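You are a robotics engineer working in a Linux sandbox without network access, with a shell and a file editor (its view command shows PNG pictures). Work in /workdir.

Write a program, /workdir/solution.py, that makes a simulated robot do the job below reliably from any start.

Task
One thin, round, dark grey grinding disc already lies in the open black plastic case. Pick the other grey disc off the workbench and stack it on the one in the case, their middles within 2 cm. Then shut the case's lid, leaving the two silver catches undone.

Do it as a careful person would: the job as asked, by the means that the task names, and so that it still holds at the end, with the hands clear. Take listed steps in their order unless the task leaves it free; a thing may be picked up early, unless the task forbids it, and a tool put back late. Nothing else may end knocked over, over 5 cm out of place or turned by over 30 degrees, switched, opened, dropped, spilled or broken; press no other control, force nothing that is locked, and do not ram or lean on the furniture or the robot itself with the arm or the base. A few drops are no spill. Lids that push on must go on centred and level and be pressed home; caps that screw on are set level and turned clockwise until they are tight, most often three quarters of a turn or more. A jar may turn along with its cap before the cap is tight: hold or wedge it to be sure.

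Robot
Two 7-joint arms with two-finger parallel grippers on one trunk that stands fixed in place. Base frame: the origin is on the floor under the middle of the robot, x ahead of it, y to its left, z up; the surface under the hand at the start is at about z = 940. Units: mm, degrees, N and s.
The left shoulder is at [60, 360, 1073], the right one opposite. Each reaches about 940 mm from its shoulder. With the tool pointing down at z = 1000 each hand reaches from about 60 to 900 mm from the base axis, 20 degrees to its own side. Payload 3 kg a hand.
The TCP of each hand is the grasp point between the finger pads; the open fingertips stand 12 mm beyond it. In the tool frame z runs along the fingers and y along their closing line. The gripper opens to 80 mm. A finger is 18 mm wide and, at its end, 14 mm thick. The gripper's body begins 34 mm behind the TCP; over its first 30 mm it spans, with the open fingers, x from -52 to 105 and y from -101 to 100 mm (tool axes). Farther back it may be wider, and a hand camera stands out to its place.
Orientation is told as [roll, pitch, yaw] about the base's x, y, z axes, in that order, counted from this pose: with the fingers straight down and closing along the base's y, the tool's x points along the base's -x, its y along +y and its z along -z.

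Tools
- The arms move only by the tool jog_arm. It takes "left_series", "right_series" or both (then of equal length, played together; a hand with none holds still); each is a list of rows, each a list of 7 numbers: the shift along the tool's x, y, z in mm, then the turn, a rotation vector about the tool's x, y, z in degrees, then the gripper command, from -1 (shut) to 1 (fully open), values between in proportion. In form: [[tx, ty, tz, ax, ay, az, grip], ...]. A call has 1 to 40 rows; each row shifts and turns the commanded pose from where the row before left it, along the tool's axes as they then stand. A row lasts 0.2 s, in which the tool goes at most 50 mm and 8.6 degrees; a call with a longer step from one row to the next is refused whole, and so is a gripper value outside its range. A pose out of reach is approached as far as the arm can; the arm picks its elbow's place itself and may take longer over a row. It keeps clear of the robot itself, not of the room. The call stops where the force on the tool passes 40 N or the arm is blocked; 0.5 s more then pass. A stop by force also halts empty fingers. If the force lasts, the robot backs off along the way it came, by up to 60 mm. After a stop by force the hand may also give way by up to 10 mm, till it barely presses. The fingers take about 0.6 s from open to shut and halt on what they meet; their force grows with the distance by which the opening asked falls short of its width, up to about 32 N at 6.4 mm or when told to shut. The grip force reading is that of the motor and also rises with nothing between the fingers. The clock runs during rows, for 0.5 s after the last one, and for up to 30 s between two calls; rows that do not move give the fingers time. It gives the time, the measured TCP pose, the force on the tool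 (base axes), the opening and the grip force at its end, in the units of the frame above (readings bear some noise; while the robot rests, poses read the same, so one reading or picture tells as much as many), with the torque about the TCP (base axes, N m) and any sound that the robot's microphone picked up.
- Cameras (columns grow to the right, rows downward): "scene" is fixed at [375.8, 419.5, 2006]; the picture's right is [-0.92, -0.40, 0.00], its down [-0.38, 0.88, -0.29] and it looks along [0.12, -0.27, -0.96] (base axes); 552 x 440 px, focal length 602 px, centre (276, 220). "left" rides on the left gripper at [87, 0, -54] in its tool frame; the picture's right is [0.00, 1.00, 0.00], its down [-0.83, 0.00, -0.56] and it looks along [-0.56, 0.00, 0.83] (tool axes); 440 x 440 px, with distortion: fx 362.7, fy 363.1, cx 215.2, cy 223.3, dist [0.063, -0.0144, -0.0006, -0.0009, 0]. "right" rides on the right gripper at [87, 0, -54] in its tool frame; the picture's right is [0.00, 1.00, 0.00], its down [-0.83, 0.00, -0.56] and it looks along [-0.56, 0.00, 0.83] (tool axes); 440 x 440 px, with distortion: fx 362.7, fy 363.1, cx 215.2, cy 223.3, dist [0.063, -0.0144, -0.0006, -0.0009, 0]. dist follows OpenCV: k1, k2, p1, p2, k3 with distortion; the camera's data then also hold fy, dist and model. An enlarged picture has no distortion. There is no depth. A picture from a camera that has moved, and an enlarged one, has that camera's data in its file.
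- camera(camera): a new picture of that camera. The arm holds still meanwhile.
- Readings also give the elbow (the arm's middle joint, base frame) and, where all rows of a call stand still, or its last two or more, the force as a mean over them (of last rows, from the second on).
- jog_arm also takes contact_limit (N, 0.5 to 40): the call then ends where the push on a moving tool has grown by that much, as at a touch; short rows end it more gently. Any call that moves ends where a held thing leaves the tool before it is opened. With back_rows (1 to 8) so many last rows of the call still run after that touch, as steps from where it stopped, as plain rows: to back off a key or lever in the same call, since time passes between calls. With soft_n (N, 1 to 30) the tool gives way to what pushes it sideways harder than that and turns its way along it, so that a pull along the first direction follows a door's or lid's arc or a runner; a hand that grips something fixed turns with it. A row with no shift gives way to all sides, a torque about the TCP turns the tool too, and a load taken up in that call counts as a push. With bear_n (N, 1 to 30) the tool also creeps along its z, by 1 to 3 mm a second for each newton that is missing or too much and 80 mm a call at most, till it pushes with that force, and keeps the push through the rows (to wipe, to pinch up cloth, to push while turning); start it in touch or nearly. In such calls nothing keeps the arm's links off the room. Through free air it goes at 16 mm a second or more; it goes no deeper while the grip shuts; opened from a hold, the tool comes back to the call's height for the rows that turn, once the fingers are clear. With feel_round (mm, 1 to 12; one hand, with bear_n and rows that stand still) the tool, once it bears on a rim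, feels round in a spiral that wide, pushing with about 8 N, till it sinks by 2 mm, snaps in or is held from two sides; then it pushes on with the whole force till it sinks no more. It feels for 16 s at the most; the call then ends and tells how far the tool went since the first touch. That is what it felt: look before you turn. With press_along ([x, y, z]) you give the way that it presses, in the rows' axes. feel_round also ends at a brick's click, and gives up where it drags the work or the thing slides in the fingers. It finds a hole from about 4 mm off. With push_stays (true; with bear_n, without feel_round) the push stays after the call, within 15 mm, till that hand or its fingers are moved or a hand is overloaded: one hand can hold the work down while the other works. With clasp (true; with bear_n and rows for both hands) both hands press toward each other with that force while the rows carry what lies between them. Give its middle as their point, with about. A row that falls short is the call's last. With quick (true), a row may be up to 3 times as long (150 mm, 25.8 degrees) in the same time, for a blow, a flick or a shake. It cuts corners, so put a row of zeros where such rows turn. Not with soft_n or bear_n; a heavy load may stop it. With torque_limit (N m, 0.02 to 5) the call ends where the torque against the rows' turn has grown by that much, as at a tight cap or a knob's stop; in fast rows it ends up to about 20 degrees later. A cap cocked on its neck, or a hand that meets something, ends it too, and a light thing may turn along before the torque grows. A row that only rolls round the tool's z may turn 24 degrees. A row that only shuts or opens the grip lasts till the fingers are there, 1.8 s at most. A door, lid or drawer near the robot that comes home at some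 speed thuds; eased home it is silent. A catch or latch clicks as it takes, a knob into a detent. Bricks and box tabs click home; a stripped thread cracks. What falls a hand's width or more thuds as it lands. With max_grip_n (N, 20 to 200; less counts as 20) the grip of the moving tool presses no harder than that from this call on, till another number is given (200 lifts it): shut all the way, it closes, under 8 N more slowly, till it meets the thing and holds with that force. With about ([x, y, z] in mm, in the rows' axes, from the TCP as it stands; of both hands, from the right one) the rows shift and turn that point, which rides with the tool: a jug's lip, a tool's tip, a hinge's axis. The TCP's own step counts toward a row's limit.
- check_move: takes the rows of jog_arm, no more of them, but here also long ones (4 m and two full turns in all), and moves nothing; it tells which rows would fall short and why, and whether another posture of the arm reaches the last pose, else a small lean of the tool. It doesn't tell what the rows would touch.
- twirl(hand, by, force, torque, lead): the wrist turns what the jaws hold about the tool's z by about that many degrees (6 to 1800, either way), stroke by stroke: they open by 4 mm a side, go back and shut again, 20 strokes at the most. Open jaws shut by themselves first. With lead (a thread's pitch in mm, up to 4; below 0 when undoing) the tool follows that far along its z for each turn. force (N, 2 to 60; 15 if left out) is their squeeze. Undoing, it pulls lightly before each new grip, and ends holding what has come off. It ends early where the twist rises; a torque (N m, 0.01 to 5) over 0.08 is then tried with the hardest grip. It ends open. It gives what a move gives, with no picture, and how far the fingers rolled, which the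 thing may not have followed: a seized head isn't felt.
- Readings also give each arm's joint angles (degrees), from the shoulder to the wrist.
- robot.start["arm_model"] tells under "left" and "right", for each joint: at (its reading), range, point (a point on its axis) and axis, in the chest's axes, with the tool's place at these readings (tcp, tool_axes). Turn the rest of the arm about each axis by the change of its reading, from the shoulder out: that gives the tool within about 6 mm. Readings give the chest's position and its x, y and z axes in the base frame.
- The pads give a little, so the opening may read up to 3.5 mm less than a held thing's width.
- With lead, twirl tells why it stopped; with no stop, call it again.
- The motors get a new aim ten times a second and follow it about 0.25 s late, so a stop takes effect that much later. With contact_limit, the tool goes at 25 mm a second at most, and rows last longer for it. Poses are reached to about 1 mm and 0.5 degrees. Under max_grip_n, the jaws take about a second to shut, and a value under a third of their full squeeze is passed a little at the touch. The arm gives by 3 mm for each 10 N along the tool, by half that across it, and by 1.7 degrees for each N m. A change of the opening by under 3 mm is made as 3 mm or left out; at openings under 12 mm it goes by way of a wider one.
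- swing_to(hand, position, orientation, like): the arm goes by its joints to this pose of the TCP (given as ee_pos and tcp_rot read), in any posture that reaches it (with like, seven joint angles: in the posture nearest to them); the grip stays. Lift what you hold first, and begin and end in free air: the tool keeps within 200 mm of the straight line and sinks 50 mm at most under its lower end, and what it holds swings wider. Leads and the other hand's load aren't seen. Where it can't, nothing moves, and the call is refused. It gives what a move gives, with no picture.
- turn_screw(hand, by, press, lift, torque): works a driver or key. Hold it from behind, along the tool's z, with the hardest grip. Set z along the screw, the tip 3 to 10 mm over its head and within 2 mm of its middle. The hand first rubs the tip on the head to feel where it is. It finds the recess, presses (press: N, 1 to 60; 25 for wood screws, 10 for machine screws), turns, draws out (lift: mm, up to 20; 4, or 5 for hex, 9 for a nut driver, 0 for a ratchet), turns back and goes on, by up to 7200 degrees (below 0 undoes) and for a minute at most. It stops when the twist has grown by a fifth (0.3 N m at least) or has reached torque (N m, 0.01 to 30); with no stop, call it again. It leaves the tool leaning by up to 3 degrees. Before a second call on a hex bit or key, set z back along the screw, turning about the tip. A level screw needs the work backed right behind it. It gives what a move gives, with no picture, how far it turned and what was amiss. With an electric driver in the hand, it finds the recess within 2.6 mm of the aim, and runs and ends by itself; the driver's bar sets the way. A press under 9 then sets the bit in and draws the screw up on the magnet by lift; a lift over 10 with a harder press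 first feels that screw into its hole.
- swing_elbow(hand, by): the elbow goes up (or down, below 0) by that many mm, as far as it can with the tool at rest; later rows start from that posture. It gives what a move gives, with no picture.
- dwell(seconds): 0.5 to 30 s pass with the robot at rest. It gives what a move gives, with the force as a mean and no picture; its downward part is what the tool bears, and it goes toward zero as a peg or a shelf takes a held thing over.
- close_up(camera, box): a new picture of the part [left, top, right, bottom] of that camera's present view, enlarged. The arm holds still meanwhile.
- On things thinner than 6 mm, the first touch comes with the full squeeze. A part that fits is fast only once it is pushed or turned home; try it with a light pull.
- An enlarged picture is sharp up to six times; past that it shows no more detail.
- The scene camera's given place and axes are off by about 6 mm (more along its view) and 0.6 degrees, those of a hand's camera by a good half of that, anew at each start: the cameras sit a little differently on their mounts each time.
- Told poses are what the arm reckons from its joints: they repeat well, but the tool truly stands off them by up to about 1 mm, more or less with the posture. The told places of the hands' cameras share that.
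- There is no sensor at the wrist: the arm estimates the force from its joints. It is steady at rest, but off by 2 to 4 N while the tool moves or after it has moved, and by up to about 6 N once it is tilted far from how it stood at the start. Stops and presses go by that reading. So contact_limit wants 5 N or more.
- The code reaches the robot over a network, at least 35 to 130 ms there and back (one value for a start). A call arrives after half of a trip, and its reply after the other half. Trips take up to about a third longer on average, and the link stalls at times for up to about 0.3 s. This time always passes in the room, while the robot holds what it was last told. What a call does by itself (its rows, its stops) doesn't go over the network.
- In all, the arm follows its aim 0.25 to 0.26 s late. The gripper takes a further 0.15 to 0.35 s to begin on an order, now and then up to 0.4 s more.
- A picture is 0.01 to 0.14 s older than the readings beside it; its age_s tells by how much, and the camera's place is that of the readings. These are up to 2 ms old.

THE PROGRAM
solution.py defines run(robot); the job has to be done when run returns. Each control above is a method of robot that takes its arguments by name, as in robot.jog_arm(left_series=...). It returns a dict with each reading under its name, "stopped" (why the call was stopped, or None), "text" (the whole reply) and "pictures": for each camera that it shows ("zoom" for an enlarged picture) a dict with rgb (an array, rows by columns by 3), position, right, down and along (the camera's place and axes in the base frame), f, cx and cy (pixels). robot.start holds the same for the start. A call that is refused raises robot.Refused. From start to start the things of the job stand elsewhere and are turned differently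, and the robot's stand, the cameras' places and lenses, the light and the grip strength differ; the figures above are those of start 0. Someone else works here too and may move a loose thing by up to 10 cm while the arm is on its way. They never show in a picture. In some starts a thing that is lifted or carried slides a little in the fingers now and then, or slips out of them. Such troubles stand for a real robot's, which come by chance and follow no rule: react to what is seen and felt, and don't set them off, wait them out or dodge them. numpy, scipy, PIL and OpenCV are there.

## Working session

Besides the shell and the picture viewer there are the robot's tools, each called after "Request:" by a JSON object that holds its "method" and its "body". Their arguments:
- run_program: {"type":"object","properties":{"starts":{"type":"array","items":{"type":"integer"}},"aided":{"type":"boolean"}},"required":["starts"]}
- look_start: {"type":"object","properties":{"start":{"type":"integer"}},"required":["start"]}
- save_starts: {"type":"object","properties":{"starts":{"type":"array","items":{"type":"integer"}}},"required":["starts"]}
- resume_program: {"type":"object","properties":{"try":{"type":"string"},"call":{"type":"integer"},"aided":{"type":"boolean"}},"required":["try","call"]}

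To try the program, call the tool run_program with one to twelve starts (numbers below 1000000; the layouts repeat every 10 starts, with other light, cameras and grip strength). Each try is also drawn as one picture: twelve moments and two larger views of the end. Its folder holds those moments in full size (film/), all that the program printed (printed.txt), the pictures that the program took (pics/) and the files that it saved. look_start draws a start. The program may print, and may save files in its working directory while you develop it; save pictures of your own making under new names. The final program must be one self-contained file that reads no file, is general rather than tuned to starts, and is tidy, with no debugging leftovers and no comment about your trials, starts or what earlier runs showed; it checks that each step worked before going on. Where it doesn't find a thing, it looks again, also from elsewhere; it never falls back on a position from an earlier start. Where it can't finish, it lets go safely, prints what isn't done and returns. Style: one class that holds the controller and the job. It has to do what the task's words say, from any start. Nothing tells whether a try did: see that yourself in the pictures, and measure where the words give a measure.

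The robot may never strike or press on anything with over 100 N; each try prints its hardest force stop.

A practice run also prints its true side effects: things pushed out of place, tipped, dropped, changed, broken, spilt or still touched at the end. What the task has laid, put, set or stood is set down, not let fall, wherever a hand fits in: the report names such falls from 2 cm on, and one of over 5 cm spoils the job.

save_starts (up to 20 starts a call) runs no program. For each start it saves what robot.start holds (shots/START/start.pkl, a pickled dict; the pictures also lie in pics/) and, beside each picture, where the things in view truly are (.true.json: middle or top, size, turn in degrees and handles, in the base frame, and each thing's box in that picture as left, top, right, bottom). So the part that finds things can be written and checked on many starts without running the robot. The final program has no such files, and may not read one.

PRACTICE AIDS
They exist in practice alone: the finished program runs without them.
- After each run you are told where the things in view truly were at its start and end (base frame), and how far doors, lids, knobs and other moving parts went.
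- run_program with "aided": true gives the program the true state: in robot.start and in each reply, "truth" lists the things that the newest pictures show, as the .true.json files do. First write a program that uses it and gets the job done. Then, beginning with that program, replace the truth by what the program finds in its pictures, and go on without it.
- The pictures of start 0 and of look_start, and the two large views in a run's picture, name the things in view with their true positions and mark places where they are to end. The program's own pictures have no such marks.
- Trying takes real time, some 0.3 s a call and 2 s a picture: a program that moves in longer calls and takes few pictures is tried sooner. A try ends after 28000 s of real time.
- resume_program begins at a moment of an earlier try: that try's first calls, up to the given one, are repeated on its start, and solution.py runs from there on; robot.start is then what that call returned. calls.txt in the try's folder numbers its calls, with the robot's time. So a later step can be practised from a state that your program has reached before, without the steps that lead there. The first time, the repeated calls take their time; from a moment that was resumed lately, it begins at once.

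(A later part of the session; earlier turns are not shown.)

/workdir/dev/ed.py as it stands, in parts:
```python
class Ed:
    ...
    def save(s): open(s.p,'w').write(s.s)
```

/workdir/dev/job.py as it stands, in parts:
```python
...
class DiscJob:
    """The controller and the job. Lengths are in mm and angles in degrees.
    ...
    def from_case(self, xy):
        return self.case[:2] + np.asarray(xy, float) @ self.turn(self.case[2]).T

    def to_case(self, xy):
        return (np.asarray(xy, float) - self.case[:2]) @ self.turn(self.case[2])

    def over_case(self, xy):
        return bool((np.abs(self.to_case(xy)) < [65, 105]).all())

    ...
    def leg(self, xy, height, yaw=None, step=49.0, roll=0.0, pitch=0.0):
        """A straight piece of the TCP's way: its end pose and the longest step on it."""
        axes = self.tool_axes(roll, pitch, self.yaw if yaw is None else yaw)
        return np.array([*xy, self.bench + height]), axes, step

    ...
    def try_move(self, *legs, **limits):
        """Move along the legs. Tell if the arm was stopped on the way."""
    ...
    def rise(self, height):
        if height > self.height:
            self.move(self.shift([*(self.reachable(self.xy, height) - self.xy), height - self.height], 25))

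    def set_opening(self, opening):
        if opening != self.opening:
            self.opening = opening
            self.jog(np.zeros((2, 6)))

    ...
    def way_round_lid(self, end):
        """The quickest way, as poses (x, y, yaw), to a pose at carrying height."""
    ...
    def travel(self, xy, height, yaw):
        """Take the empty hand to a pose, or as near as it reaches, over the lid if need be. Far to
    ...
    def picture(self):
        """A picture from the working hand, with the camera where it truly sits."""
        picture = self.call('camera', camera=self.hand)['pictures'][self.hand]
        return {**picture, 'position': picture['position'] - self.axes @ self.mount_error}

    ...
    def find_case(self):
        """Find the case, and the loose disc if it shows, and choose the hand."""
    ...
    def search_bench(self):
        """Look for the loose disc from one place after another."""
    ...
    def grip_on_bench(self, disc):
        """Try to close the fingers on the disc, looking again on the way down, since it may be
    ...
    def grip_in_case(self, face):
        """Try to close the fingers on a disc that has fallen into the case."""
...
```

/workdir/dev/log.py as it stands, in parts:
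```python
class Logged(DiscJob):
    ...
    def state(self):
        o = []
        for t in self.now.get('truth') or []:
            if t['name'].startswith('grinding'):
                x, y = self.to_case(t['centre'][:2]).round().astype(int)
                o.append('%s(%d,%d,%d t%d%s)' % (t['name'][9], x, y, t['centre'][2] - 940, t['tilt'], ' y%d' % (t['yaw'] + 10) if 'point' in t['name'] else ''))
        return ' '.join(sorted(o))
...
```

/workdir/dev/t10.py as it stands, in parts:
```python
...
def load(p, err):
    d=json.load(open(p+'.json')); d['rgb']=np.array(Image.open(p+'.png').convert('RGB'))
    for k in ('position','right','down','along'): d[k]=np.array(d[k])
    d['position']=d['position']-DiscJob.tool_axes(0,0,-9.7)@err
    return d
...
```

Request:
{"method": "run_program", "body": {"starts": [151,153,154,156,158,157], "aided": true}}

```text
start 151: the program crashed; ended at 86 s after 54 calls; force stops 0; side effects: none; picture: runs/026_start151/film.png
truly, at the start (base frame, mm): grinding disc middle [598.0, 312.0, 942.0], turned 115.0 degrees; grinding disc middle [445.0, 95.0, 946.0], turned 180.0 degrees; bit case lid middle [549.0, 117.0, 1054.0], turned to 110.0 degrees (shut 0.0, open 110.0); right catch of the bit case middle [358.0, 48.0, 970.0], turned to 70.0 degrees (shut 0.0, open 70.0); bit case middle [450.0, 135.0, 967.0], turned -100.0 degrees; brown paper middle [362.0, -80.0, 941.0], its own corners [[396.0, 23.0, 940.0], [311.0, 16.0, 940.0], [328.0, -183.0, 940.0], [413.0, -176.0, 940.0]], 100% lying open; grinding point middle [454.0, 165.0, 951.0], turned -10.0 degrees; grinding point middle [459.0, 194.0, 951.0], turned -10.0 degrees; left catch of the bit case middle [394.0, 248.0, 970.0], turned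 to 70.0 degrees (shut 0.0, open 70.0); rag middle [521.0, -297.0, 954.0], its own corners [[530.0, -276.0, 941.0], [439.0, -247.0, 941.0], [527.0, -404.0, 941.0], [650.0, -310.0, 941.0]], 27% lying open
truly, at the end (base frame, mm): grinding disc middle [448.0, 152.0, 949.0], turned 165.0 degrees; grinding disc middle [446.0, 101.0, 946.0], turned 180.0 degrees; bit case lid middle [549.0, 118.0, 1054.0], turned to 110.0 degrees (shut 0.0, open 110.0); bit case middle [450.0, 135.0, 967.0], turned -100.0 degrees; grinding point middle [470.0, 180.0, 951.0], turned -31.0 degrees; grinding point middle [460.0, 196.0, 951.0], turned -15.0 degrees; left catch of the bit case middle [394.0, 248.0, 970.0], turned to 70.0 degrees (shut 0.0, open 70.0); brown paper middle [362.0, -80.0, 941.0], its own corners [[396.0, 23.0, 940.0], [311.0, 16.0, 940.0], [328.0, -183.0, 940.0], [413.0, -176.0, 940.0]], 100% lying open; rag middle [521.0, -297.0, 954.0], its own corners [[530.0, -276.0, 941.0], [439.0, -247.0, 941.0], [527.0, -404.0, 941.0], [650.0, -310.0, 941.0]], 27% lying open; squeeze bottle middle [625.0, -570.0, 1060.0], turned -180.0 degrees
truly, parts that move: bit case lid turns from 0 (shut) to 110 (open) degrees: 110 at the start, 110 to 110 on the way, 110 at the end; right catch of the bit case turns from 0 (shut) to 70 (open) degrees: 70 at the start, 70 to 70 on the way, 70 at the end; left catch of the bit case turns from 0 (shut) to 70 (open) degrees: 70 at the start, 70 to 70 on the way, 70 at the end; radio volume knob turns from 0 (shut) to 270 (open) degrees: 0 at the start, 0 to 0 on the way, 0 at the end; radio tuning knob turns from 0 (shut) to 270 (open) degrees: 0 at the start, 0 to 0 on the way, 0 at the end
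calib True [ 3.2 -2.4 -5.3] case [450.3 133.2  -9.5] lower [445.8  93.7]
bench [108. 196.] -> [116. 200.] 
bench [116. 200.] -> [116. 202.] HELD [-2.6 -0.4] yaw -84
0 d(-18,-8,11 t8) d(1,-39,6 t0) p(-1,61,11 t0 y0) p(-2,32,11 t0 y0) incase False 110.8 79.8
1 d(-9,0,10 t7) d(1,-39,6 t0) p(-2,63,11 t0 y-5) p(12,49,11 t0 y-21) SHORT goal [-6. -2.] 115 at [-8.  3.] 101 [-0.  0. -9.] [-45. -46.  67. 138.  44.  71. -14.] clock: 85.7 left_ee_pos: [442.7, 137.8, 1041.0] left_tcp_rot: [-0.1, 0.0, -9.3] left_ft_force: [0.9, 0.5, -0.1] left_wrist_torque: [-0.11, 0.08, -0.12] left_gripper_width: 67.8 left_gripper_force: 0.0 left_joint angles: [-45.1, -46.0, 66.8, 137.6, 44.5, 71.2, -13.5] left_elbow: [-31.0, 161.1, 1316.1
Traceback (most recent call last):
  File "solution.py", line 882, in run
    Gather(robot).run()
    ~~~~~~~~~~~~~~~~~^^
  File "solution.py", line 876, in run
    self.grip_in_case(np.array([*up['centre'][:2], up['centre'][2] - 940 + 2.5, 0, 0]))
    ~~~~~~~~~~~~~~~~~^^^^^^^^^^^^^^^^^^^^^^^^^^^^^^^^^^^^^^^^^^^^^^^^^^^^^^^^^^^^^^^^^^
  File "solution.py", line 790, in grip_in_case
    super().grip_in_case(face); print('incase', self.holding, round(self.height, 1), self.now[self.hand + '_gripper_width'])
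    ~~~~~~~~~~~~~~~~~~~~^^^^^^
  File "solution.py", line 629, in grip_in_case
    self.rise(self.HOVER)
    ~~~~~~~~~^^^^^^^^^^^^
  File "solution.py", line 159, in rise
    self.move(self.shift([*(self.reachable(self.xy, height) - self.xy), height - self.height], 25))
    ~~~~~~~~~^^^^^^^^^^^^^^^^^^^^^^^^^^^^^^^^^^^^^^^^^^^^^^^^^^^^^^^^^^^^^^^^^^^^^^^^^^^^^^^^^^^^^^
  File "solution.py", line 794, in move
    try: super().move(*legs)
         ~~~~~~~~~~~~^^^^^^^
  File "solution.py", line 151, in move
    raise RuntimeError('the arm does not get to where it has to go')
RuntimeError: the arm does not get to where it has to go

start 153: the program ran to its end; ended at 309 s after 220 calls; force stops 0; side effects: grinding point was pushed out of place; picture: runs/026_start153/film.png
truly, at the start (base frame, mm): grinding disc middle [588.0, 352.0, 942.0], turned -19.0 degrees; grinding disc middle [495.0, 45.0, 946.0], turned 180.0 degrees; bit case lid middle [599.0, 67.0, 1054.0], turned to 110.0 degrees (shut 0.0, open 110.0); right catch of the bit case middle [408.0, -2.0, 970.0], turned to 70.0 degrees (shut 0.0, open 70.0); brown paper middle [412.0, -130.0, 941.0], its own corners [[446.0, -27.0, 940.0], [361.0, -34.0, 940.0], [378.0, -233.0, 940.0], [463.0, -226.0, 940.0]], 100% lying open; bit case middle [500.0, 85.0, 967.0], turned -100.0 degrees; grinding point middle [504.0, 115.0, 951.0], turned -10.0 degrees; grinding point middle [509.0, 144.0, 951.0], turned -10.0 degrees; left catch of the bit case middle [444.0, 198.0, 970.0], turned to 70.0 degrees (shut 0.0, open 70.0); rag middle [571.0, -347.0, 954.0], its own corners [[580.0, -326.0, 941.0], [489.0, -297.0, 941.0], [577.0, -454.0, 941.0], [700.0, -360.0, 941.0]], 27% lying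 open; spring clamp middle [768.0, 628.0, 952.0], turned -120.0 degrees
truly, at the end (base frame, mm): grinding disc middle [495.0, 48.0, 946.0], turned -18.0 degrees; grinding disc middle [486.0, -11.0, 946.0], turned 180.0 degrees; bit case lid middle [598.0, 44.0, 1054.0], turned to 110.0 degrees (shut 0.0, open 110.0); bit case middle [498.0, 60.0, 967.0], turned -99.0 degrees; grinding point middle [526.0, 112.0, 951.0], turned -59.0 degrees; grinding point middle [511.0, 141.0, 951.0], turned -11.0 degrees; left catch of the bit case middle [440.0, 172.0, 970.0], turned to 70.0 degrees (shut 0.0, open 70.0); right catch of the bit case middle [408.0, -29.0, 970.0], turned to 70.0 degrees (shut 0.0, open 70.0); brown paper middle [409.0, -140.0, 941.0], its own corners [[446.0, -38.0, 940.0], [361.0, -43.0, 940.0], [373.0, -243.0, 939.0], [457.0, -238.0, 940.0]], 100% lying open; rag middle [571.0, -347.0, 954.0], its own corners [[580.0, -326.0, 941.0], [489.0, -297.0, 941.0], [577.0, -454.0, 941.0], [700.0, -360.0, 941.0]], 27% lying open; squeeze bottle middle [675.0, -620.0, 1060.0], turned -180.0 degrees
truly, parts that move: bit case lid turns from 0 (shut) to 110 (open) degrees: 110 at the start, 110 to 110 on the way, 110 at the end; right catch of the bit case turns from 0 (shut) to 70 (open) degrees: 70 at the start, 70 to 70 on the way, 70 at the end; left catch of the bit case turns from 0 (shut) to 70 (open) degrees: 70 at the start, 70 to 70 on the way, 70 at the end
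calib True [ 1.2 -0.5 -0.2] case [500.2  86.   -9.6] lower [495.6  46.8]
bench [ 43. 276.] -> [-14. 289.] 
bench [-14. 289.] -> [-14. 290.] HELD [0.1 1.6] yaw -9
0 d(2,-24,11 t0) d(2,-41,6 t0) p(-1,30,11 t0 y2) p(-1,59,11 t0 y0) incase True 21.2 58.0
1 d(1,-2,10 t7) d(2,-41,6 t0) p(-1,59,11 t0 y0) p(4,41,11 t0 y11) incase False 114.8 80.0
2 d(1,21,6 t0) d(2,-41,6 t0) p(-1,64,11 t0 y-2) p(6,56,11 t0 y-10) incase False 115.1 80.0
3 d(1,18,6 t0) d(2,-41,6 t0) p(-1,63,11 t0 y-1) p(5,53,11 t0 y-11) incase False 114.3 79.6
4 d(1,17,6 t0) d(2,-41,6 t0) p(-1,63,11 t0 y1) p(6,52,11 t0 y-9) incase False 115.3 79.6
5 d(1,17,6 t0) d(2,-41,6 t0) p(0,69,11 t0 y12) p(6,52,11 t0 y-9) incase False 115.3 79.8
6 d(0,15,6 t0) d(1,-44,6 t0) p(0,69,11 t0 y12) p(6,52,11 t0 y-9) incase False 115.0 79.6
7 d(0,15,6 t0) d(1,-44,6 t0) p(0,69,11 t0 y12) p(8,50,11 t0 y-9) incase False 115.2 79.6
8 d(0,15,6 t0) d(1,-44,6 t0) p(0,69,11 t0 y12) p(8,48,11 t0 y-9) incase False 115.0 79.6
9 d(1,13,6 t0) d(2,-46,6 t0) p(0,69,11 t0 y12) p(9,46,11 t0 y-12) incase False 115.2 79.8
10 d(0,-3,6 t0) d(0,-62,6 t0) p(0,69,11 t0 y12) p(14,40,11 t0 y-32) incase False 114.7 80.0
11 d(0,-3,6 t0) d(0,-62,6 t0) p(0,69,11 t0 y12) p(16,44,11 t0 y-32) incase False 115.2 79.6
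12 d(0,-3,6 t0) d(0,-62,6 t0) p(0,69,11 t0 y12) p(18,45,11 t0 y-41) incase False 109.8 79.8
13 d(1,-75,6 t0) d(2,-16,6 t0) p(1,67,11 t0 y12) p(18,43,11 t0 y-41) incase False 110.2 79.6

start 154: the program ran to its end; ended at 326 s after 229 calls; force stops 0; side effects: grinding point was pushed out of place; picture: runs/026_start154/film.png
truly, at the start (base frame, mm): grinding disc middle [521.0, 316.0, 942.0], turned 79.0 degrees; grinding disc middle [445.0, 95.0, 946.0], turned 180.0 degrees; bit case lid middle [549.0, 117.0, 1054.0], turned to 110.0 degrees (shut 0.0, open 110.0); right catch of the bit case middle [358.0, 48.0, 970.0], turned to 70.0 degrees (shut 0.0, open 70.0); brown paper middle [362.0, -80.0, 941.0], its own corners [[396.0, 23.0, 940.0], [311.0, 16.0, 940.0], [328.0, -183.0, 940.0], [413.0, -176.0, 940.0]], 100% lying open; bit case middle [450.0, 135.0, 967.0], turned -100.0 degrees; grinding point middle [454.0, 165.0, 951.0], turned -10.0 degrees; left catch of the bit case middle [394.0, 248.0, 970.0], turned to 70.0 degrees (shut 0.0, open 70.0); rag middle [521.0, -297.0, 954.0], its own corners [[530.0, -276.0, 941.0], [439.0, -247.0, 941.0], [527.0, -404.0, 941.0], [650.0, -310.0, 941.0]], 27% lying open; grinding point middle [459.0, 194.0, 951.0], turned -10.0 degrees; spring clamp middle [718.0, 678.0, 952.0], turned -120.0 degrees
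truly, at the end (base frame, mm): grinding disc middle [462.0, 123.0, 951.0], turned 166.0 degrees; grinding disc middle [453.0, 103.0, 946.0], turned 179.0 degrees; bit case lid middle [556.0, 114.0, 1054.0], turned to 110.0 degrees (shut 0.0, open 110.0); bit case middle [456.0, 132.0, 967.0], turned -100.0 degrees; grinding point middle [440.0, 148.0, 951.0], turned 50.0 degrees; grinding point middle [465.0, 192.0, 951.0], turned -10.0 degrees; right catch of the bit case middle [365.0, 45.0, 970.0], turned to 69.9 degrees (shut 0.0, open 70.0); left catch of the bit case middle [400.0, 245.0, 970.0], turned to 70.0 degrees (shut 0.0, open 70.0); brown paper middle [362.0, -80.0, 941.0], its own corners [[396.0, 23.0, 940.0], [311.0, 16.0, 940.0], [328.0, -183.0, 940.0], [413.0, -176.0, 940.0]], 100% lying open; rag middle [521.0, -297.0, 954.0], its own corners [[530.0, -276.0, 941.0], [439.0, -247.0, 941.0], [527.0, -404.0, 941.0], [650.0, -310.0, 941.0]], 27% lying open; squeeze bottle middle [625.0, -570.0, 1060.0], turned -180.0 degrees
truly, parts that move: bit case lid turns from 0 (shut) to 110 (open) degrees: 110 at the start, 109.9 to 110 on the way, 110 at the end; right catch of the bit case turns from 0 (shut) to 70 (open) degrees: 70 at the start, 69.8 to 70 on the way, 69.9 at the end; left catch of the bit case turns from 0 (shut) to 70 (open) degrees: 70 at the start, 70 to 70 on the way, 70 at the end
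calib True [-3.   0.1 -2.4] case [450.9 136.  -10.1] lower [445.9  96.5]
bench [ 47. 192.] -> [ 38. 191.] 
bench [ 38. 191.] -> [ 40. 192.] HELD [-0.4  1.5] yaw -90
0 d(-17,-37,11 t0) d(1,-41,6 t0) p(-2,29,11 t0 y0) p(-2,59,11 t0 y0) incase True 21.2 58.0
1 d(-8,-30,11 t0) d(1,-41,6 t0) p(-2,29,11 t0 y0) p(-2,59,11 t0 y0) incase True 20.7 58.2
2 d(2,-37,6 t0) d(9,-16,11 t0) p(-2,29,11 t0 y0) p(-2,59,11 t0 y0) incase False 114.8 80.0
3 d(3,-37,6 t0) d(9,-19,11 t0) p(-2,59,11 t0 y0) p(-7,34,11 t0 y17) incase True 21.2 58.2
4 d(13,-30,11 t0) d(3,-37,6 t0) p(-2,59,11 t0 y0) p(-7,34,11 t0 y17) incase True 21.2 58.2
5 d(18,1,10 t7) d(2,-35,6 t0) p(-2,59,11 t0 y0) p(-7,34,11 t0 y17) incase False 114.7 79.8
6 d(23,-3,10 t7) d(3,-36,6 t0) p(-1,59,11 t0 y0) p(-5,22,11 t0 y47) incase False 115.4 79.5
7 d(25,-2,10 t7) d(4,-36,6 t0) p(-8,13,11 t0 y51) p(1,59,11 t0 y0) incase True 21.0 58.0
8 d(-9,17,14 t15) d(9,-31,6 t0) p(-1,17,11 t0 y49) p(4,59,11 t0 y0) incase True 25.9 58.2
9 d(11,-37,11 t0) d(9,-31,6 t0) p(-1,17,11 t0 y49) p(4,59,11 t0 y0) incase True 21.3 58.2
10 d(11,-18,11 t0) d(9,-32,6 t0) p(-1,17,11 t0 y47) p(4,59,11 t0 y0) incase False 115.3 80.0
11 d(12,-20,11 t0) d(9,-32,6 t0) p(-8,21,11 t0 y39) p(5,59,11 t0 y0) incase False 111.1 80.0
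12 d(10,-6,11 t0) d(8,-32,6 t0) p(-10,28,11 t0 y40) p(3,57,11 t0 y0) incase False 113.9 79.8
13 d(13,-11,11 t0) d(8,-32,6 t0) p(-10,23,11 t0 y49) p(4,58,11 t0 y0) incase False 115.0 80.0

start 156: the program ran to its end; ended at 354 s after 256 calls; force stops 0; side effects: bit case was pushed out of place; grinding point was pushed out of place; picture: runs/026_start156/film.png
truly, at the start (base frame, mm): grinding disc middle [528.0, 480.0, 942.0], turned -103.0 degrees; grinding disc middle [495.0, 95.0, 946.0], turned 180.0 degrees; bit case lid middle [599.0, 117.0, 1054.0], turned to 110.0 degrees (shut 0.0, open 110.0); right catch of the bit case middle [408.0, 48.0, 970.0], turned to 70.0 degrees (shut 0.0, open 70.0); left catch of the bit case middle [444.0, 248.0, 970.0], turned to 70.0 degrees (shut 0.0, open 70.0); brown paper middle [412.0, -80.0, 941.0], its own corners [[446.0, 23.0, 940.0], [361.0, 16.0, 940.0], [378.0, -183.0, 940.0], [463.0, -176.0, 940.0]], 100% lying open; bit case middle [500.0, 135.0, 967.0], turned -100.0 degrees; grinding point middle [504.0, 165.0, 951.0], turned -10.0 degrees; grinding point middle [509.0, 194.0, 951.0], turned -10.0 degrees; rag middle [571.0, -297.0, 954.0], its own corners [[580.0, -276.0, 941.0], [489.0, -247.0, 941.0], [577.0, -404.0, 941.0], [700.0, -310.0, 941.0]], 27% lying open
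truly, at the end (base frame, mm): grinding disc middle [641.0, 77.0, 946.0], turned -160.0 degrees; grinding disc middle [585.0, 55.0, 946.0], turned -170.0 degrees; bit case lid middle [697.0, 147.0, 1054.0], turned to 110.0 degrees (shut 0.0, open 110.0); bit case middle [599.0, 123.0, 967.0], turned -76.0 degrees; grinding point middle [588.0, 137.0, 951.0], turned 82.0 degrees; right catch of the bit case middle [550.0, 7.0, 970.0], turned to 70.0 degrees (shut 0.0, open 70.0); grinding point middle [575.0, 174.0, 951.0], turned 44.0 degrees; left catch of the bit case middle [502.0, 205.0, 970.0], turned to 70.0 degrees (shut 0.0, open 70.0); brown paper middle [412.0, -80.0, 941.0], its own corners [[446.0, 23.0, 940.0], [361.0, 16.0, 940.0], [378.0, -183.0, 940.0], [463.0, -176.0, 940.0]], 100% lying open; rag middle [571.0, -297.0, 954.0], its own corners [[580.0, -276.0, 941.0], [489.0, -247.0, 941.0], [577.0, -404.0, 941.0], [700.0, -310.0, 941.0]], 27% lying open; radio volume knob middle [991.0, 98.0, 996.0], turned to 0.0 degrees (shut 0.0, open 270.0); radio tuning knob middle [991.0, 51.0, 996.0], turned to 0.0 degrees (shut 0.0, open 270.0); wooden mallet middle [930.0, -70.0, 970.0], turned -98.0 degrees; radio middle [1042.0, 150.0, 1036.0], turned -90.0 degrees; squeeze bottle middle [675.0, -570.0, 1060.0], turned -180.0 degrees
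truly, parts that move: bit case lid turns from 0 (shut) to 110 (open) degrees: 110 at the start, 109.9 to 110 on the way, 110 at the end; right catch of the bit case turns from 0 (shut) to 70 (open) degrees: 70 at the start, 70 to 70 on the way, 70 at the end; left catch of the bit case turns from 0 (shut) to 70 (open) degrees: 70 at the start, 70 to 70 on the way, 70 at the end; radio volume knob turns from 0 (shut) to 270 (open) degrees: 0 at the start, 0 to 0 on the way, 0 at the end; radio tuning knob turns from 0 (shut) to 270 (open) degrees: 0 at the start, 0 to 0 on the way, 0 at the end
calib True [-2.7  1.2  3.7] case [498.4 133.6  -9.5] lower [494.4  94.2]
bench [-23. 351.] -> [-28. 345.] 
bench [-28. 345.] -> [ 42. 309.] 
bench [ 42. 309.] -> [ 42. 308.] HELD [-0.9 -0.5] yaw -9
0 d(-1,6,15 t7) d(3,-39,6 t0) p(0,32,11 t0 y0) p(0,61,11 t0 y0) incase True 26.1 58.0
1 d(13,19,16 t18) d(3,-40,6 t0) p(0,61,11 t0 y0) p(2,31,11 t0 y2) incase False 112.4 79.9
2 d(-2,-70,6 t0) d(12,-11,6 t0) p(-2,55,11 t0 y21) p(0,37,11 t0 y22) drag [ 6. 33.] d(-2,-70,6 t0) d(12,-11,6 t0) p(-2,55,11 t0 y21) p(0,37,11 t0 y22) => d(-1,-36,6 t0) d(16,20,6 t0) p(-3,58,11 t0 y26) p(1,51,11 t0 y18)
incase False 112.3 79.9
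3 d(-1,-36,6 t0) d(16,20,6 t0) p(-3,58,11 t0 y26) p(1,51,11 t0 y18) incase False 115.4 79.9
4 d(-3,-49,6 t0) d(20,9,6 t0) p(-1,40,11 t0 y37) p(-7,56,11 t0 y29) incase False 114.3 79.9
5 d(-4,-53,6 t0) d(27,-2,6 t0) p(-3,18,11 t0 y65) p(-7,56,11 t0 y29) incase False 115.2 79.9
6 d(35,-2,6 t0) d(4,-54,6 t0) p(0,55,11 t0 y30) p(4,17,11 t0 y68) incase False 110.1 79.9
7 d(-2,-69,6 t0) d(50,-41,6 t0) p(10,55,11 t0 y30) p(13,17,11 t0 y68) incase False 109.7 79.9
8 d(6,-77,6 t0) d(65,-73,6 t0) p(18,50,11 t0 y34) p(24,11,11 t0 y73) drag [ 6. 36.] d(6,-77,6 t0) d(65,-73,6 t0) p(18,50,11 t0 y34) p(24,11,11 t0 y73) => d(25,-78,6 t0) d(79,-41,6 t0) p(26,49,11 t0 y39) p(35,12,11 t0 y78)
incase False 112.2 79.9
9 d(25,-78,6 t0) d(79,-41,6 t0) p(26,49,11 t0 y39) p(35,12,11 t0 y78) incase False 114.9 79.6
10 d(36,-81,6 t0) d(89,-43,6 t0) p(30,46,11 t0 y43) p(42,9,11 t0 y81) drag [1. 7.] d(36,-81,6 t0) d(89,-43,6 t0) p(30,46,11 t0 y43) p(42,9,11 t0 y81) => d(103,-37,6 t0) d(55,-82,6 t0) p(38,43,11 t0 y47) p(52,8,11 t0 y86)
incase False 113.6 79.9
11 d(103,-37,6 t0) d(55,-82,6 t0) p(38,43,11 t0 y47) p(52,8,11 t0 y86) incase False 115.3 79.9
12 d(115,-35,6 t0) d(70,-83,6 t0) p(45,40,11 t0 y51) p(61,6,11 t0 y90) incase False 110.2 79.9
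13 d(136,-45,6 t0) d(82,-74,6 t0) p(53,42,11 t0 y53) p(72,8,11 t0 y92) drag [1. 9.] d(136,-45,6 t0) d(82,-74,6 t0) p(53,42,11 t0 y53) p(72,8,11 t0 y92) => d(150,-32,6 t0) d(98,-63,6 t0) p(69,52,11 t0 y54) p(88,18,11 t0 y92)
incase False 113.1 79.9

start 158: the program ran to its end; ended at 295 s after 219 calls; force stops 0; side effects: none; picture: runs/026_start158/film.png
truly, at the start (base frame, mm): grinding disc middle [705.0, 423.0, 942.0], turned -4.0 degrees; grinding disc middle [445.0, 95.0, 946.0], turned 180.0 degrees; bit case lid middle [549.0, 117.0, 1054.0], turned to 110.0 degrees (shut 0.0, open 110.0); right catch of the bit case middle [358.0, 48.0, 970.0], turned to 70.0 degrees (shut 0.0, open 70.0); brown paper middle [362.0, -80.0, 941.0], its own corners [[396.0, 23.0, 940.0], [311.0, 16.0, 940.0], [328.0, -183.0, 940.0], [413.0, -176.0, 940.0]], 100% lying open; bit case middle [450.0, 135.0, 967.0], turned -100.0 degrees; rag middle [521.0, -297.0, 954.0], its own corners [[530.0, -276.0, 941.0], [439.0, -247.0, 941.0], [527.0, -404.0, 941.0], [650.0, -310.0, 941.0]], 27% lying open; left catch of the bit case middle [394.0, 248.0, 970.0], turned to 70.0 degrees (shut 0.0, open 70.0); grinding point middle [454.0, 165.0, 951.0], turned -10.0 degrees; grinding point middle [459.0, 194.0, 951.0], turned -10.0 degrees
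truly, at the end (base frame, mm): grinding disc middle [748.0, 346.0, 942.0], turned -1.0 degrees; grinding disc middle [446.0, 141.0, 946.0], turned -178.0 degrees; bit case lid middle [550.0, 117.0, 1054.0], turned to 110.0 degrees (shut 0.0, open 110.0); bit case middle [450.0, 135.0, 967.0], turned -100.0 degrees; grinding point middle [457.0, 178.0, 951.0], turned -14.0 degrees; grinding point middle [460.0, 195.0, 951.0], turned -7.0 degrees; left catch of the bit case middle [394.0, 248.0, 970.0], turned to 70.0 degrees (shut 0.0, open 70.0); right catch of the bit case middle [359.0, 48.0, 970.0], turned to 70.0 degrees (shut 0.0, open 70.0); brown paper middle [362.0, -80.0, 941.0], its own corners [[396.0, 23.0, 940.0], [311.0, 16.0, 940.0], [328.0, -183.0, 940.0], [413.0, -176.0, 940.0]], 100% lying open; rag middle [521.0, -297.0, 954.0], its own corners [[530.0, -276.0, 941.0], [439.0, -247.0, 941.0], [527.0, -404.0, 941.0], [650.0, -310.0, 941.0]], 27% lying open; squeeze bottle middle [625.0, -570.0, 1060.0], turned -180.0 degrees
truly, parts that move: bit case lid turns from 0 (shut) to 110 (open) degrees: 110 at the start, 110 to 110 on the way, 110 at the end; right catch of the bit case turns from 0 (shut) to 70 (open) degrees: 70 at the start, 70 to 70 on the way, 70 at the end; left catch of the bit case turns from 0 (shut) to 70 (open) degrees: 70 at the start, 70 to 70 on the way, 70 at the end; radio volume knob turns from 0 (shut) to 270 (open) degrees: 0 at the start, 0 to 0 on the way, 0 at the end; radio tuning knob turns from 0 (shut) to 270 (open) degrees: 0 at the start, 0 to 0 on the way, 0 at the end
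calib True [-2.9  1.2  0.5] case [449.7 132.8  -9.7] lower [444.7  93.5]
bench [202. 320.] -> [203. 327.] 
bench [203. 327.] -> [273. 260.] 
bench [273. 260.] -> [272. 259.] HELD [ 0.3 -1.2] yaw -9
  t 45.0 at [187. 254.] 76.2  the held thing left the tool; the comma
0 d(2,-38,6 t0) d(258,261,2 t0) p(-1,33,11 t0 y0) p(-1,62,11 t0 y0) incase True 19.9 58.1
  t 63.4 at [-15.  -8.] 41.9  the held thing left the tool; the comma
1 d(-14,-10,6 t0) d(258,261,2 t0) p(-1,33,11 t0 y0) p(-1,62,11 t0 y0) incase False 115.5 79.9
2 d(-14,-10,6 t0) d(258,261,2 t0) p(-1,62,11 t0 y0) p(1,41,11 t0 y-31) incase True 19.7 58.1
3 d(-2,-35,6 t0) d(258,261,2 t0) p(-1,62,11 t0 y0) p(1,41,11 t0 y-31) incase True 19.4 58.1
4 d(13,-6,6 t0) d(258,261,2 t0) p(-1,62,11 t0 y0) p(2,42,11 t0 y-25) incase False 114.3 79.9
5 d(12,-9,6 t0) d(258,261,2 t0) p(-1,62,11 t0 y0) p(-4,45,11 t0 y8) incase True 19.1 58.1
6 d(-5,14,6 t0) d(258,261,2 t0) p(-1,62,11 t0 y1) p(-4,49,11 t0 y7) incase False 114.9 79.9
7 d(-5,14,6 t0) d(258,261,2 t0) p(-1,63,11 t0 y2) p(-3,50,11 t0 y6) incase False 114.6 79.9
8 d(-5,14,6 t0) d(258,261,2 t0) p(-1,63,11 t0 y3) p(-3,51,11 t0 y4) incase False 114.4 79.9
9 d(-5,14,6 t0) d(258,261,2 t0) p(-1,63,11 t0 y3) p(-4,49,11 t0 y4) incase False 114.6 79.9
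10 d(-5,7,6 t0) d(258,261,2 t0) p(-2,45,11 t0 y-6) p(0,63,11 t0 y3) incase False 115.2 79.9
11 d(-5,7,6 t0) d(258,261,2 t0) p(-2,49,11 t0 y-5) p(0,63,11 t0 y3) incase False 115.5 79.9
12 d(-5,7,6 t0) d(258,261,2 t0) p(-1,49,11 t0 y-5) p(0,63,11 t0 y3) incase False 115.7 79.9
13 d(-5,7,6 t0) d(258,261,2 t0) p(0,50,11 t0 y-5) p(0,63,11 t0 y3) incase False 115.5 79.5

start 157: the program ran to its end; ended at 335 s after 232 calls; force stops 2, the hardest at 40 N; side effects: grinding disc is still touched; bit case is still touched; picture: runs/026_start157/film.png
truly, at the start (base frame, mm): grinding disc middle [803.0, 317.0, 942.0], turned 131.0 degrees; grinding disc middle [545.0, 95.0, 946.0], turned 180.0 degrees; bit case lid middle [649.0, 117.0, 1054.0], turned to 110.0 degrees (shut 0.0, open 110.0); left catch of the bit case middle [494.0, 248.0, 970.0], turned to 70.0 degrees (shut 0.0, open 70.0); brown paper middle [462.0, -80.0, 941.0], its own corners [[496.0, 23.0, 940.0], [411.0, 16.0, 940.0], [428.0, -184.0, 940.0], [513.0, -176.0, 940.0]], 100% lying open; right catch of the bit case middle [458.0, 48.0, 970.0], turned to 70.0 degrees (shut 0.0, open 70.0); grinding point middle [559.0, 194.0, 951.0], turned -10.0 degrees; grinding point middle [554.0, 165.0, 951.0], turned -10.0 degrees; bit case middle [550.0, 135.0, 967.0], turned -100.0 degrees; rag middle [621.0, -297.0, 954.0], its own corners [[630.0, -276.0, 941.0], [538.0, -247.0, 941.0], [627.0, -405.0, 941.0], [750.0, -310.0, 941.0]], 27% lying open
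truly, at the end (base frame, mm): grinding disc middle [532.0, 137.0, 947.0], turned 161.0 degrees; grinding disc middle [565.0, 18.0, 946.0], turned 176.0 degrees; bit case lid middle [657.0, 77.0, 1054.0], turned to 110.0 degrees (shut 0.0, open 110.0); bit case middle [557.0, 91.0, 967.0], turned -98.0 degrees; grinding point middle [576.0, 179.0, 951.0], turned -25.0 degrees; grinding point middle [592.0, 160.0, 951.0], turned -33.0 degrees; left catch of the bit case middle [496.0, 202.0, 970.0], turned to 70.0 degrees (shut 0.0, open 70.0); right catch of the bit case middle [468.0, 1.0, 970.0], turned to 70.0 degrees (shut 0.0, open 70.0); brown paper middle [451.0, -113.0, 940.0], its own corners [[494.0, -13.0, 940.0], [409.0, -13.0, 940.0], [409.0, -213.0, 937.0], [493.0, -213.0, 940.0]], 100% lying open; rag middle [621.0, -297.0, 954.0], its own corners [[630.0, -276.0, 941.0], [538.0, -247.0, 941.0], [627.0, -405.0, 941.0], [750.0, -310.0, 941.0]], 27% lying open
truly, parts that move: bit case lid turns from 0 (shut) to 110 (open) degrees: 110 at the start, 110 to 110 on the way, 110 at the end; left catch of the bit case turns from 0 (shut) to 70 (open) degrees: 70 at the start, 70 to 70 on the way, 70 at the end; right catch of the bit case turns from 0 (shut) to 70 (open) degrees: 70 at the start, 70 to 70 on the way, 70 at the end; radio volume knob turns from 0 (shut) to 270 (open) degrees: 0 at the start, 0 to 0 on the way, 0 at the end; radio tuning knob turns from 0 (shut) to 270 (open) degrees: 0 at the start, 0 to 0 on the way, 0 at the end
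calib True [-3.7  2.2 -0.2] case [549.2 134.8  -9.8] lower [544.7  95.8]
bench [218. 226.] -> [218. 225.] HELD [-0.6  1.4] yaw -10
0 d(3,-40,6 t0) d(7,-25,11 t0) p(0,31,11 t0 y0) p(0,60,11 t0 y0) incase True 21.2 58.1
1 d(-7,24,14 t14) d(2,-36,6 t0) p(0,32,11 t0 y2) p(0,60,11 t0 y0) incase False 115.0 79.9
2 d(-8,0,6 t0) d(4,-61,6 t0) p(10,41,11 t0 y15) p(5,74,11 t0 y-42) incase False 114.3 79.9
3 d(-8,0,6 t0) d(4,-61,6 t0) p(10,40,11 t0 y13) p(5,74,11 t0 y-42) incase False 111.0 79.9
4 d(-9,-15,6 t0) d(8,-72,6 t0) p(15,39,11 t0 y-42) p(5,74,11 t0 y-42) incase False 110.3 79.5
5 d(-16,-15,6 t0) d(27,-76,6 t0) p(16,34,11 t0 y-41) p(6,69,11 t0 y-42) incase True 18.9 58.2
6 d(20,-6,13 t13) d(27,-76,6 t0) p(17,35,12 t6 y-41) p(6,69,11 t0 y-42) incase False 115.5 79.7
7 d(24,-39,6 t0) d(27,-99,6 t0) p(11,63,11 t0 y-17) p(30,46,11 t0 y-26)   t 197.9 at [ 24. -40.] 21.3  the force on the tool passed its limit 
incase False 114.6 79.9
8 d(27,-39,6 t0) d(29,-98,6 t0) p(12,62,11 t0 y-17) p(31,46,11 t0 y-26) incase False 109.5 79.9
9 d(30,-107,6 t0) d(31,-39,6 t0) p(15,53,11 t0 y-17) p(35,38,11 t0 y-25)   t 241.8 at [ 33. -39.] 21.5  the force on the tool passed its limit 
incase False 114.9 79.9
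10 d(33,-121,6 t0) d(37,-61,6 t0) p(21,40,11 t0 y-18) p(40,23,11 t0 y-26) drag [ 4. 25.] d(33,-121,6 t0) d(37,-61,6 t0) p(21,40,11 t0 y-18) p(40,23,11 t0 y-26) => d(39,-120,6 t0) d(42,-57,6 t0) p(25,41,11 t0 y-17) p(44,25,11 t0 y-25)
incase False 115.4 79.7
11 d(39,-120,6 t0) d(42,-57,6 t0) p(25,41,11 t0 y-17) p(44,25,11 t0 y-25) drag [ 3. 20.] d(39,-120,6 t0) d(42,-57,6 t0) p(25,41,11 t0 y-17) p(44,25,11 t0 y-25) => d(44,-118,6 t0) d(46,-38,6 t0) p(29,43,11 t0 y-17) p(49,26,11 t0 y-25)
incase False 112.7 79.9
12 d(44,-118,6 t0) d(46,-38,6 t0) p(29,43,11 t0 y-17) p(49,26,11 t0 y-25) incase True 19.3 58.0
13 d(-17,-1,6 t0) d(36,-112,6 t0) p(19,47,11 t0 y-15) p(38,32,11 t0 y-23) incase True 20.1 58.1
```

```bash
cd /workdir && cp dev/job.py solution.py && ls runs/026_start*/pairs.pkl && grep -h -E "^(DROP|incase|insp)" runs/019_start14*/printed.txt runs/018_start131/printed.txt | cut -c1-150
```

```text
runs/026_start151/pairs.pkl
runs/026_start153/pairs.pkl
runs/026_start154/pairs.pkl
runs/026_start156/pairs.pkl
runs/026_start157/pairs.pkl
runs/026_start158/pairs.pkl
DROP 13 d(1,-42,6 t0) d(18,236,2 t0) p(-3,28,11 t0 y0) p(-3,57,11 t0 y0)
insp [ 1.6  3.3 17.5  4.2 -4.5] low [  2.1 -40.7] d(0,2,15 t7) d(1,-42,6 t0) p(-3,57,11 t0 y0) p(1,31,11 t0 y1)
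incase True 25.6 58.1
insp [  2.3 -39.2  14.    0.    0. ] low [  2.3 -39.2] d(1,-40,11 t0) d(1,-42,6 t0) p(-3,57,11 t0 y0) p(1,25,11 t0 y15)
DROP 118 d(1,137,2 t0) d(2,-40,6 t0) p(-3,31,11 t0 y0) p(-3,60,11 t0 y0)
insp None low [  2.8 -40.1] d(1,137,2 t0) d(2,-40,6 t0) p(-3,31,11 t0 y0) p(-3,60,11 t0 y0)
insp [  4.1 -40.2  14.    0.    0. ] low [  4.1 -40.2] d(2,-40,6 t0) d(3,-40,11 t0) p(-3,31,11 t0 y0) p(-3,60,11 t0 y0)
DROP 71 d(1,-41,6 t0) d(2,151,2 t180) p(-2,29,11 t0 y0) p(-2,59,11 t0 y0)
insp None low [  1.3 -38.6] d(1,-41,6 t0) d(2,151,2 t180) p(-2,29,11 t0 y0) p(-2,59,11 t0 y0)
insp [  3.6 -38.6  14.    0.    0. ] low [  3.6 -38.6] d(2,-41,6 t0) d(3,-41,11 t180) p(-2,29,11 t0 y0) p(-2,59,11 t0 y0)
DROP 79 d(2,-38,6 t0) d(2,146,2 t0) p(-1,33,11 t0 y0) p(-1,62,11 t0 y0)
insp None low [  2.8 -38.8] d(2,-38,6 t0) d(2,146,2 t0) p(-1,33,11 t0 y0) p(-1,62,11 t0 y0)
insp [  3.8 -39.7  14.    0.    0. ] low [  3.8 -39.7] d(2,-37,6 t0) d(3,-39,11 t0) p(-1,33,11 t0 y0) p(-1,63,11 t0 y0)
DROP 67 d(0,-42,6 t0) d(6,153,2 t0) p(-2,29,11 t0 y0) p(-2,58,11 t0 y0)
insp None low [  2.  -38.8] d(0,-42,6 t0) d(6,153,2 t0) p(-2,29,11 t0 y0) p(-2,58,11 t0 y0)
DROP 142 d(-1,192,2 t0) d(1,-41,6 t0) p(-2,29,11 t0 y0) p(-3,59,11 t0 y0)
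insp None low [  2.5 -39.4] d(-1,192,2 t0) d(1,-41,6 t0) p(-2,29,11 t0 y0) p(-3,59,11 t0 y0)
insp [  4.7 -38.3  14.    0.    0. ] low [  4.7 -38.3] d(1,-41,6 t0) d(3,-40,11 t0) p(-2,29,11 t0 y0) p(-3,59,11 t0 y0)
DROP 120 d(1,-38,6 t0) d(2,149,2 t0) p(-2,33,11 t0 y0) p(-2,62,11 t0 y0)
insp None low [  2.3 -39.4] d(1,-38,6 t0) d(2,149,2 t0) p(-2,33,11 t0 y0) p(-2,62,11 t0 y0)
insp [  3.  -39.4  14.    0.    0. ] low [  3.  -39.4] d(2,-38,11 t0) d(2,-38,6 t0) p(-1,33,11 t0 y0) p(-1,62,11 t0 y0)
DROP 90 d(1,140,2 t0) d(2,-41,6 t0) p(-1,29,11 t0 y0) p(-2,59,11 t0 y0)
insp None low [  2.8 -40.4] d(1,140,2 t0) d(2,-41,6 t0) p(-1,29,11 t0 y0) p(-2,59,11 t0 y0)
insp [  4.4 -41.4  14.    0.    0. ] low [  4.4 -41.4] d(2,-42,6 t0) d(4,-43,11 t0) p(-1,29,11 t0 y0) p(-2,59,11 t0 y0)
DROP 25 d(3,-38,6 t0) d(3,47,16 t11) p(1,32,11 t0 y2) p(2,61,11 t0 y0)
insp [  1.8  45.6  16.4  -0.3 -12.8] low [  2.2 -39.2] d(3,-38,6 t0) d(3,47,16 t11) p(1,32,11 t0 y2) p(2,61,11 t0 y0)
incase True 24.4 58.4
insp [  2.2 -40.4  14.    0.    0. ] low [  2.2 -40.4] d(3,-38,6 t0) d(4,-39,11 t0) p(2,31,11 t0 y1) p(2,61,11 t0 y1)
DROP 16 d(-1,34,16 t169) d(1,-42,6 t0) p(-1,56,11 t0 y-7) p(-2,27,11 t0 y-1)
insp [ -1.   35.3  17.3   0.7 -13.1] low [  1.8 -39.2] d(-1,34,16 t169) d(1,-42,6 t0) p(-1,56,11 t0 y-7) p(-2,27,11 t0 y-1)
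incase True 24.9 58.5
insp [  1.4 -37.6  14.    0.    0. ] low [  1.4 -37.6] d(1,-40,11 t180) d(1,-42,6 t0) p(-1,28,11 t0 y-2) p(-1,57,11 t0 y-7)
insp [  3.2 -39.6  14.    0.    0. ] low [  3.2 -39.6] d(3,-38,6 t0) d(3,-39,11 t0) p(0,33,11 t0 y0) p(0,62,11 t0 y0)
incase True 22.1 58.1
insp [  1.7 -41.9  14.    0.    0. ] low [  1.7 -41.9] d(2,-41,11 t0) d(3,-39,6 t0) p(0,32,11 t0 y0) p(0,62,11 t0 y0)
```

```bash
cd /workdir && cat > dev/t11.py <<'EOF'
import pickle,glob,numpy as np
from PIL import Image
ims=[]
for run,ks in (('151',(0,)),('153',(1,2)),('154',(5,8)),('156',(0,1)),('157',(1,))):
    D=pickle.load(open(f'runs/026_start{run}/pairs.pkl','rb'))
    for k in ks: ims.append(D[k]['pics'][1]['rgb'][20:290,0:400])
im=np.vstack([np.hstack(ims[:4]),np.hstack(ims[4:])])
Image.fromarray((255*(im/255.)**0.7).astype('uint8')).save('v.png')
EOF
python dev/t11.py
```

```text
(no output)
```

View /workdir/v.png

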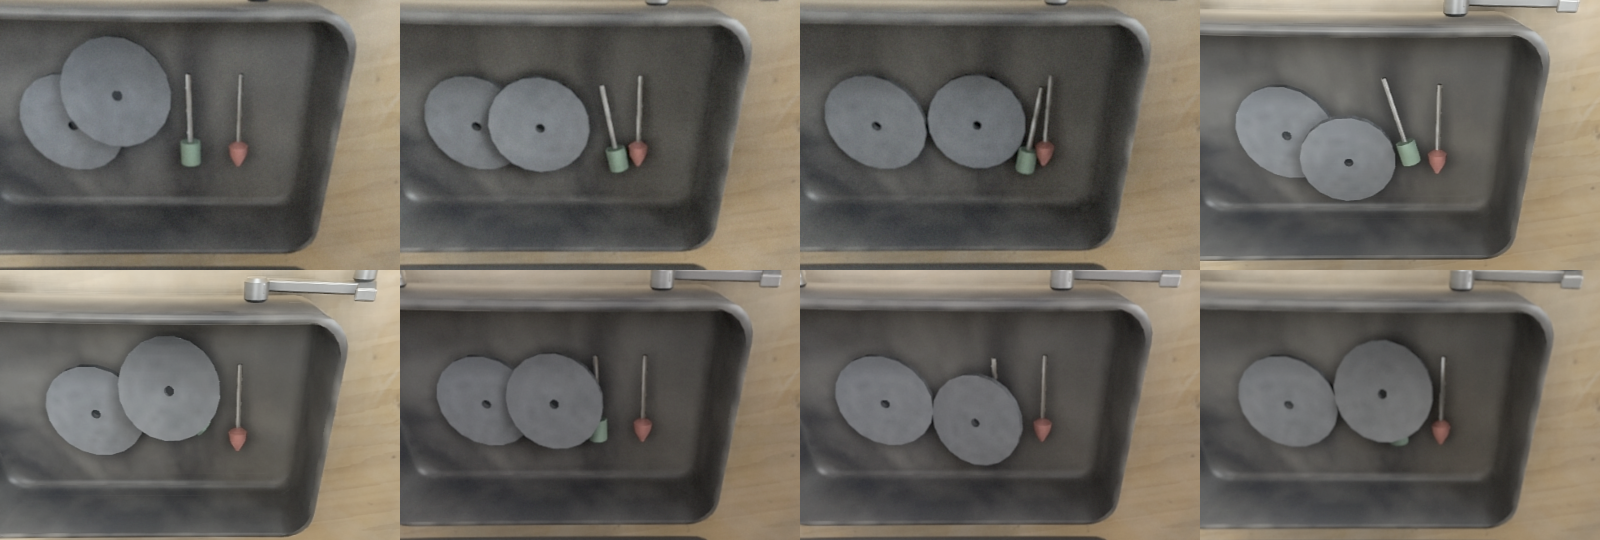

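```bash
cd /workdir && cat > dev/gather2.py <<'EOF'


class Gather(Logged):
    most = 600
    def look(self):
        pics, truth = [], []
        for y in (-45, 45):
            self.travel(self.from_case([0, y]), self.INSPECT, self.case[2]); pics.append(self.picture())
            truth.append([t for t in self.now['truth'] if t['name'].startswith('grinding') or t['name'] == 'bit case'])
        self.data.append(dict(pics=pics, truth=truth, case=self.case.copy(), lower=self.lower_disc.copy()))
        discs = [t for t in max(truth, key=len) if t['name'] == 'grinding disc' and self.over_case(t['centre'][:2])]
        if len(discs) == 2:
            discs.sort(key=lambda t: (round(t['centre'][2] / 2), np.linalg.norm(t['centre'][:2] - self.lower_disc)))
            self.lower_disc = np.array(discs[0]['centre'][:2])
        up = discs[-1]
        print('  ', self.state())
        return np.array([*up['centre'][:2], up['centre'][2] - 940 + 2.5, 0, 0])
    def drag(self, *a, **k):
        DiscJob.drag(self, *a, **k)
    def run(self):
        import pickle, random
        self.data = []
        rnd = random.Random(int(abs(self.now['pictures']['scene']['position'][0]) * 1000))
        try:
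            self.find_case()
            while not self.holding:
                self.loose_disc = self.grip_on_bench(self.loose_disc) if self.loose_disc is not None else self.search_bench()
            way = self.way_round_lid(np.array([*self.from_case([0, -20]), self.case[2]]))
            self.try_move(self.leg(self.xy, self.CARRY), *(self.leg(p[:2], self.CARRY, p[2]) for p in way))
            for y0 in (-20, -10, -3, 5, 14, 24):
                if not self.holding: break
                xy = [rnd.uniform(-6, 6), y0]
                self.try_move(self.leg(self.xy, 42, self.case[2], 15), self.leg(self.from_case(xy), 42, self.case[2], 20))
                self.set_opening(68); self.rise(self.HOVER); self.set_opening(80)
                print('put', y0, end='')
                for _ in range(4):
                    face = self.look()
                    x, y = self.to_case(face[:2])
                    goal = self.from_case(np.clip(self.to_case(self.lower_disc), [-12, -38], [12, -28]))
                    by = goal - face[:2]; d = np.linalg.norm(by)
                    if d < 5: break
                    self.travel(face[:2], self.HOVER, self.case[2])
                    self.drag(face[:2] + by * min(1, 15 / d), face[2] + 3, by)
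                else:
                    break
                self.grip_in_case(face)
        finally:
            pickle.dump(self.data, open('pairs.pkl', 'wb'))


def run(robot):
    Gather(robot).run()
EOF
cat dev/job.py dev/log.py dev/gather2.py > solution.py
```

```text
(no output)
```

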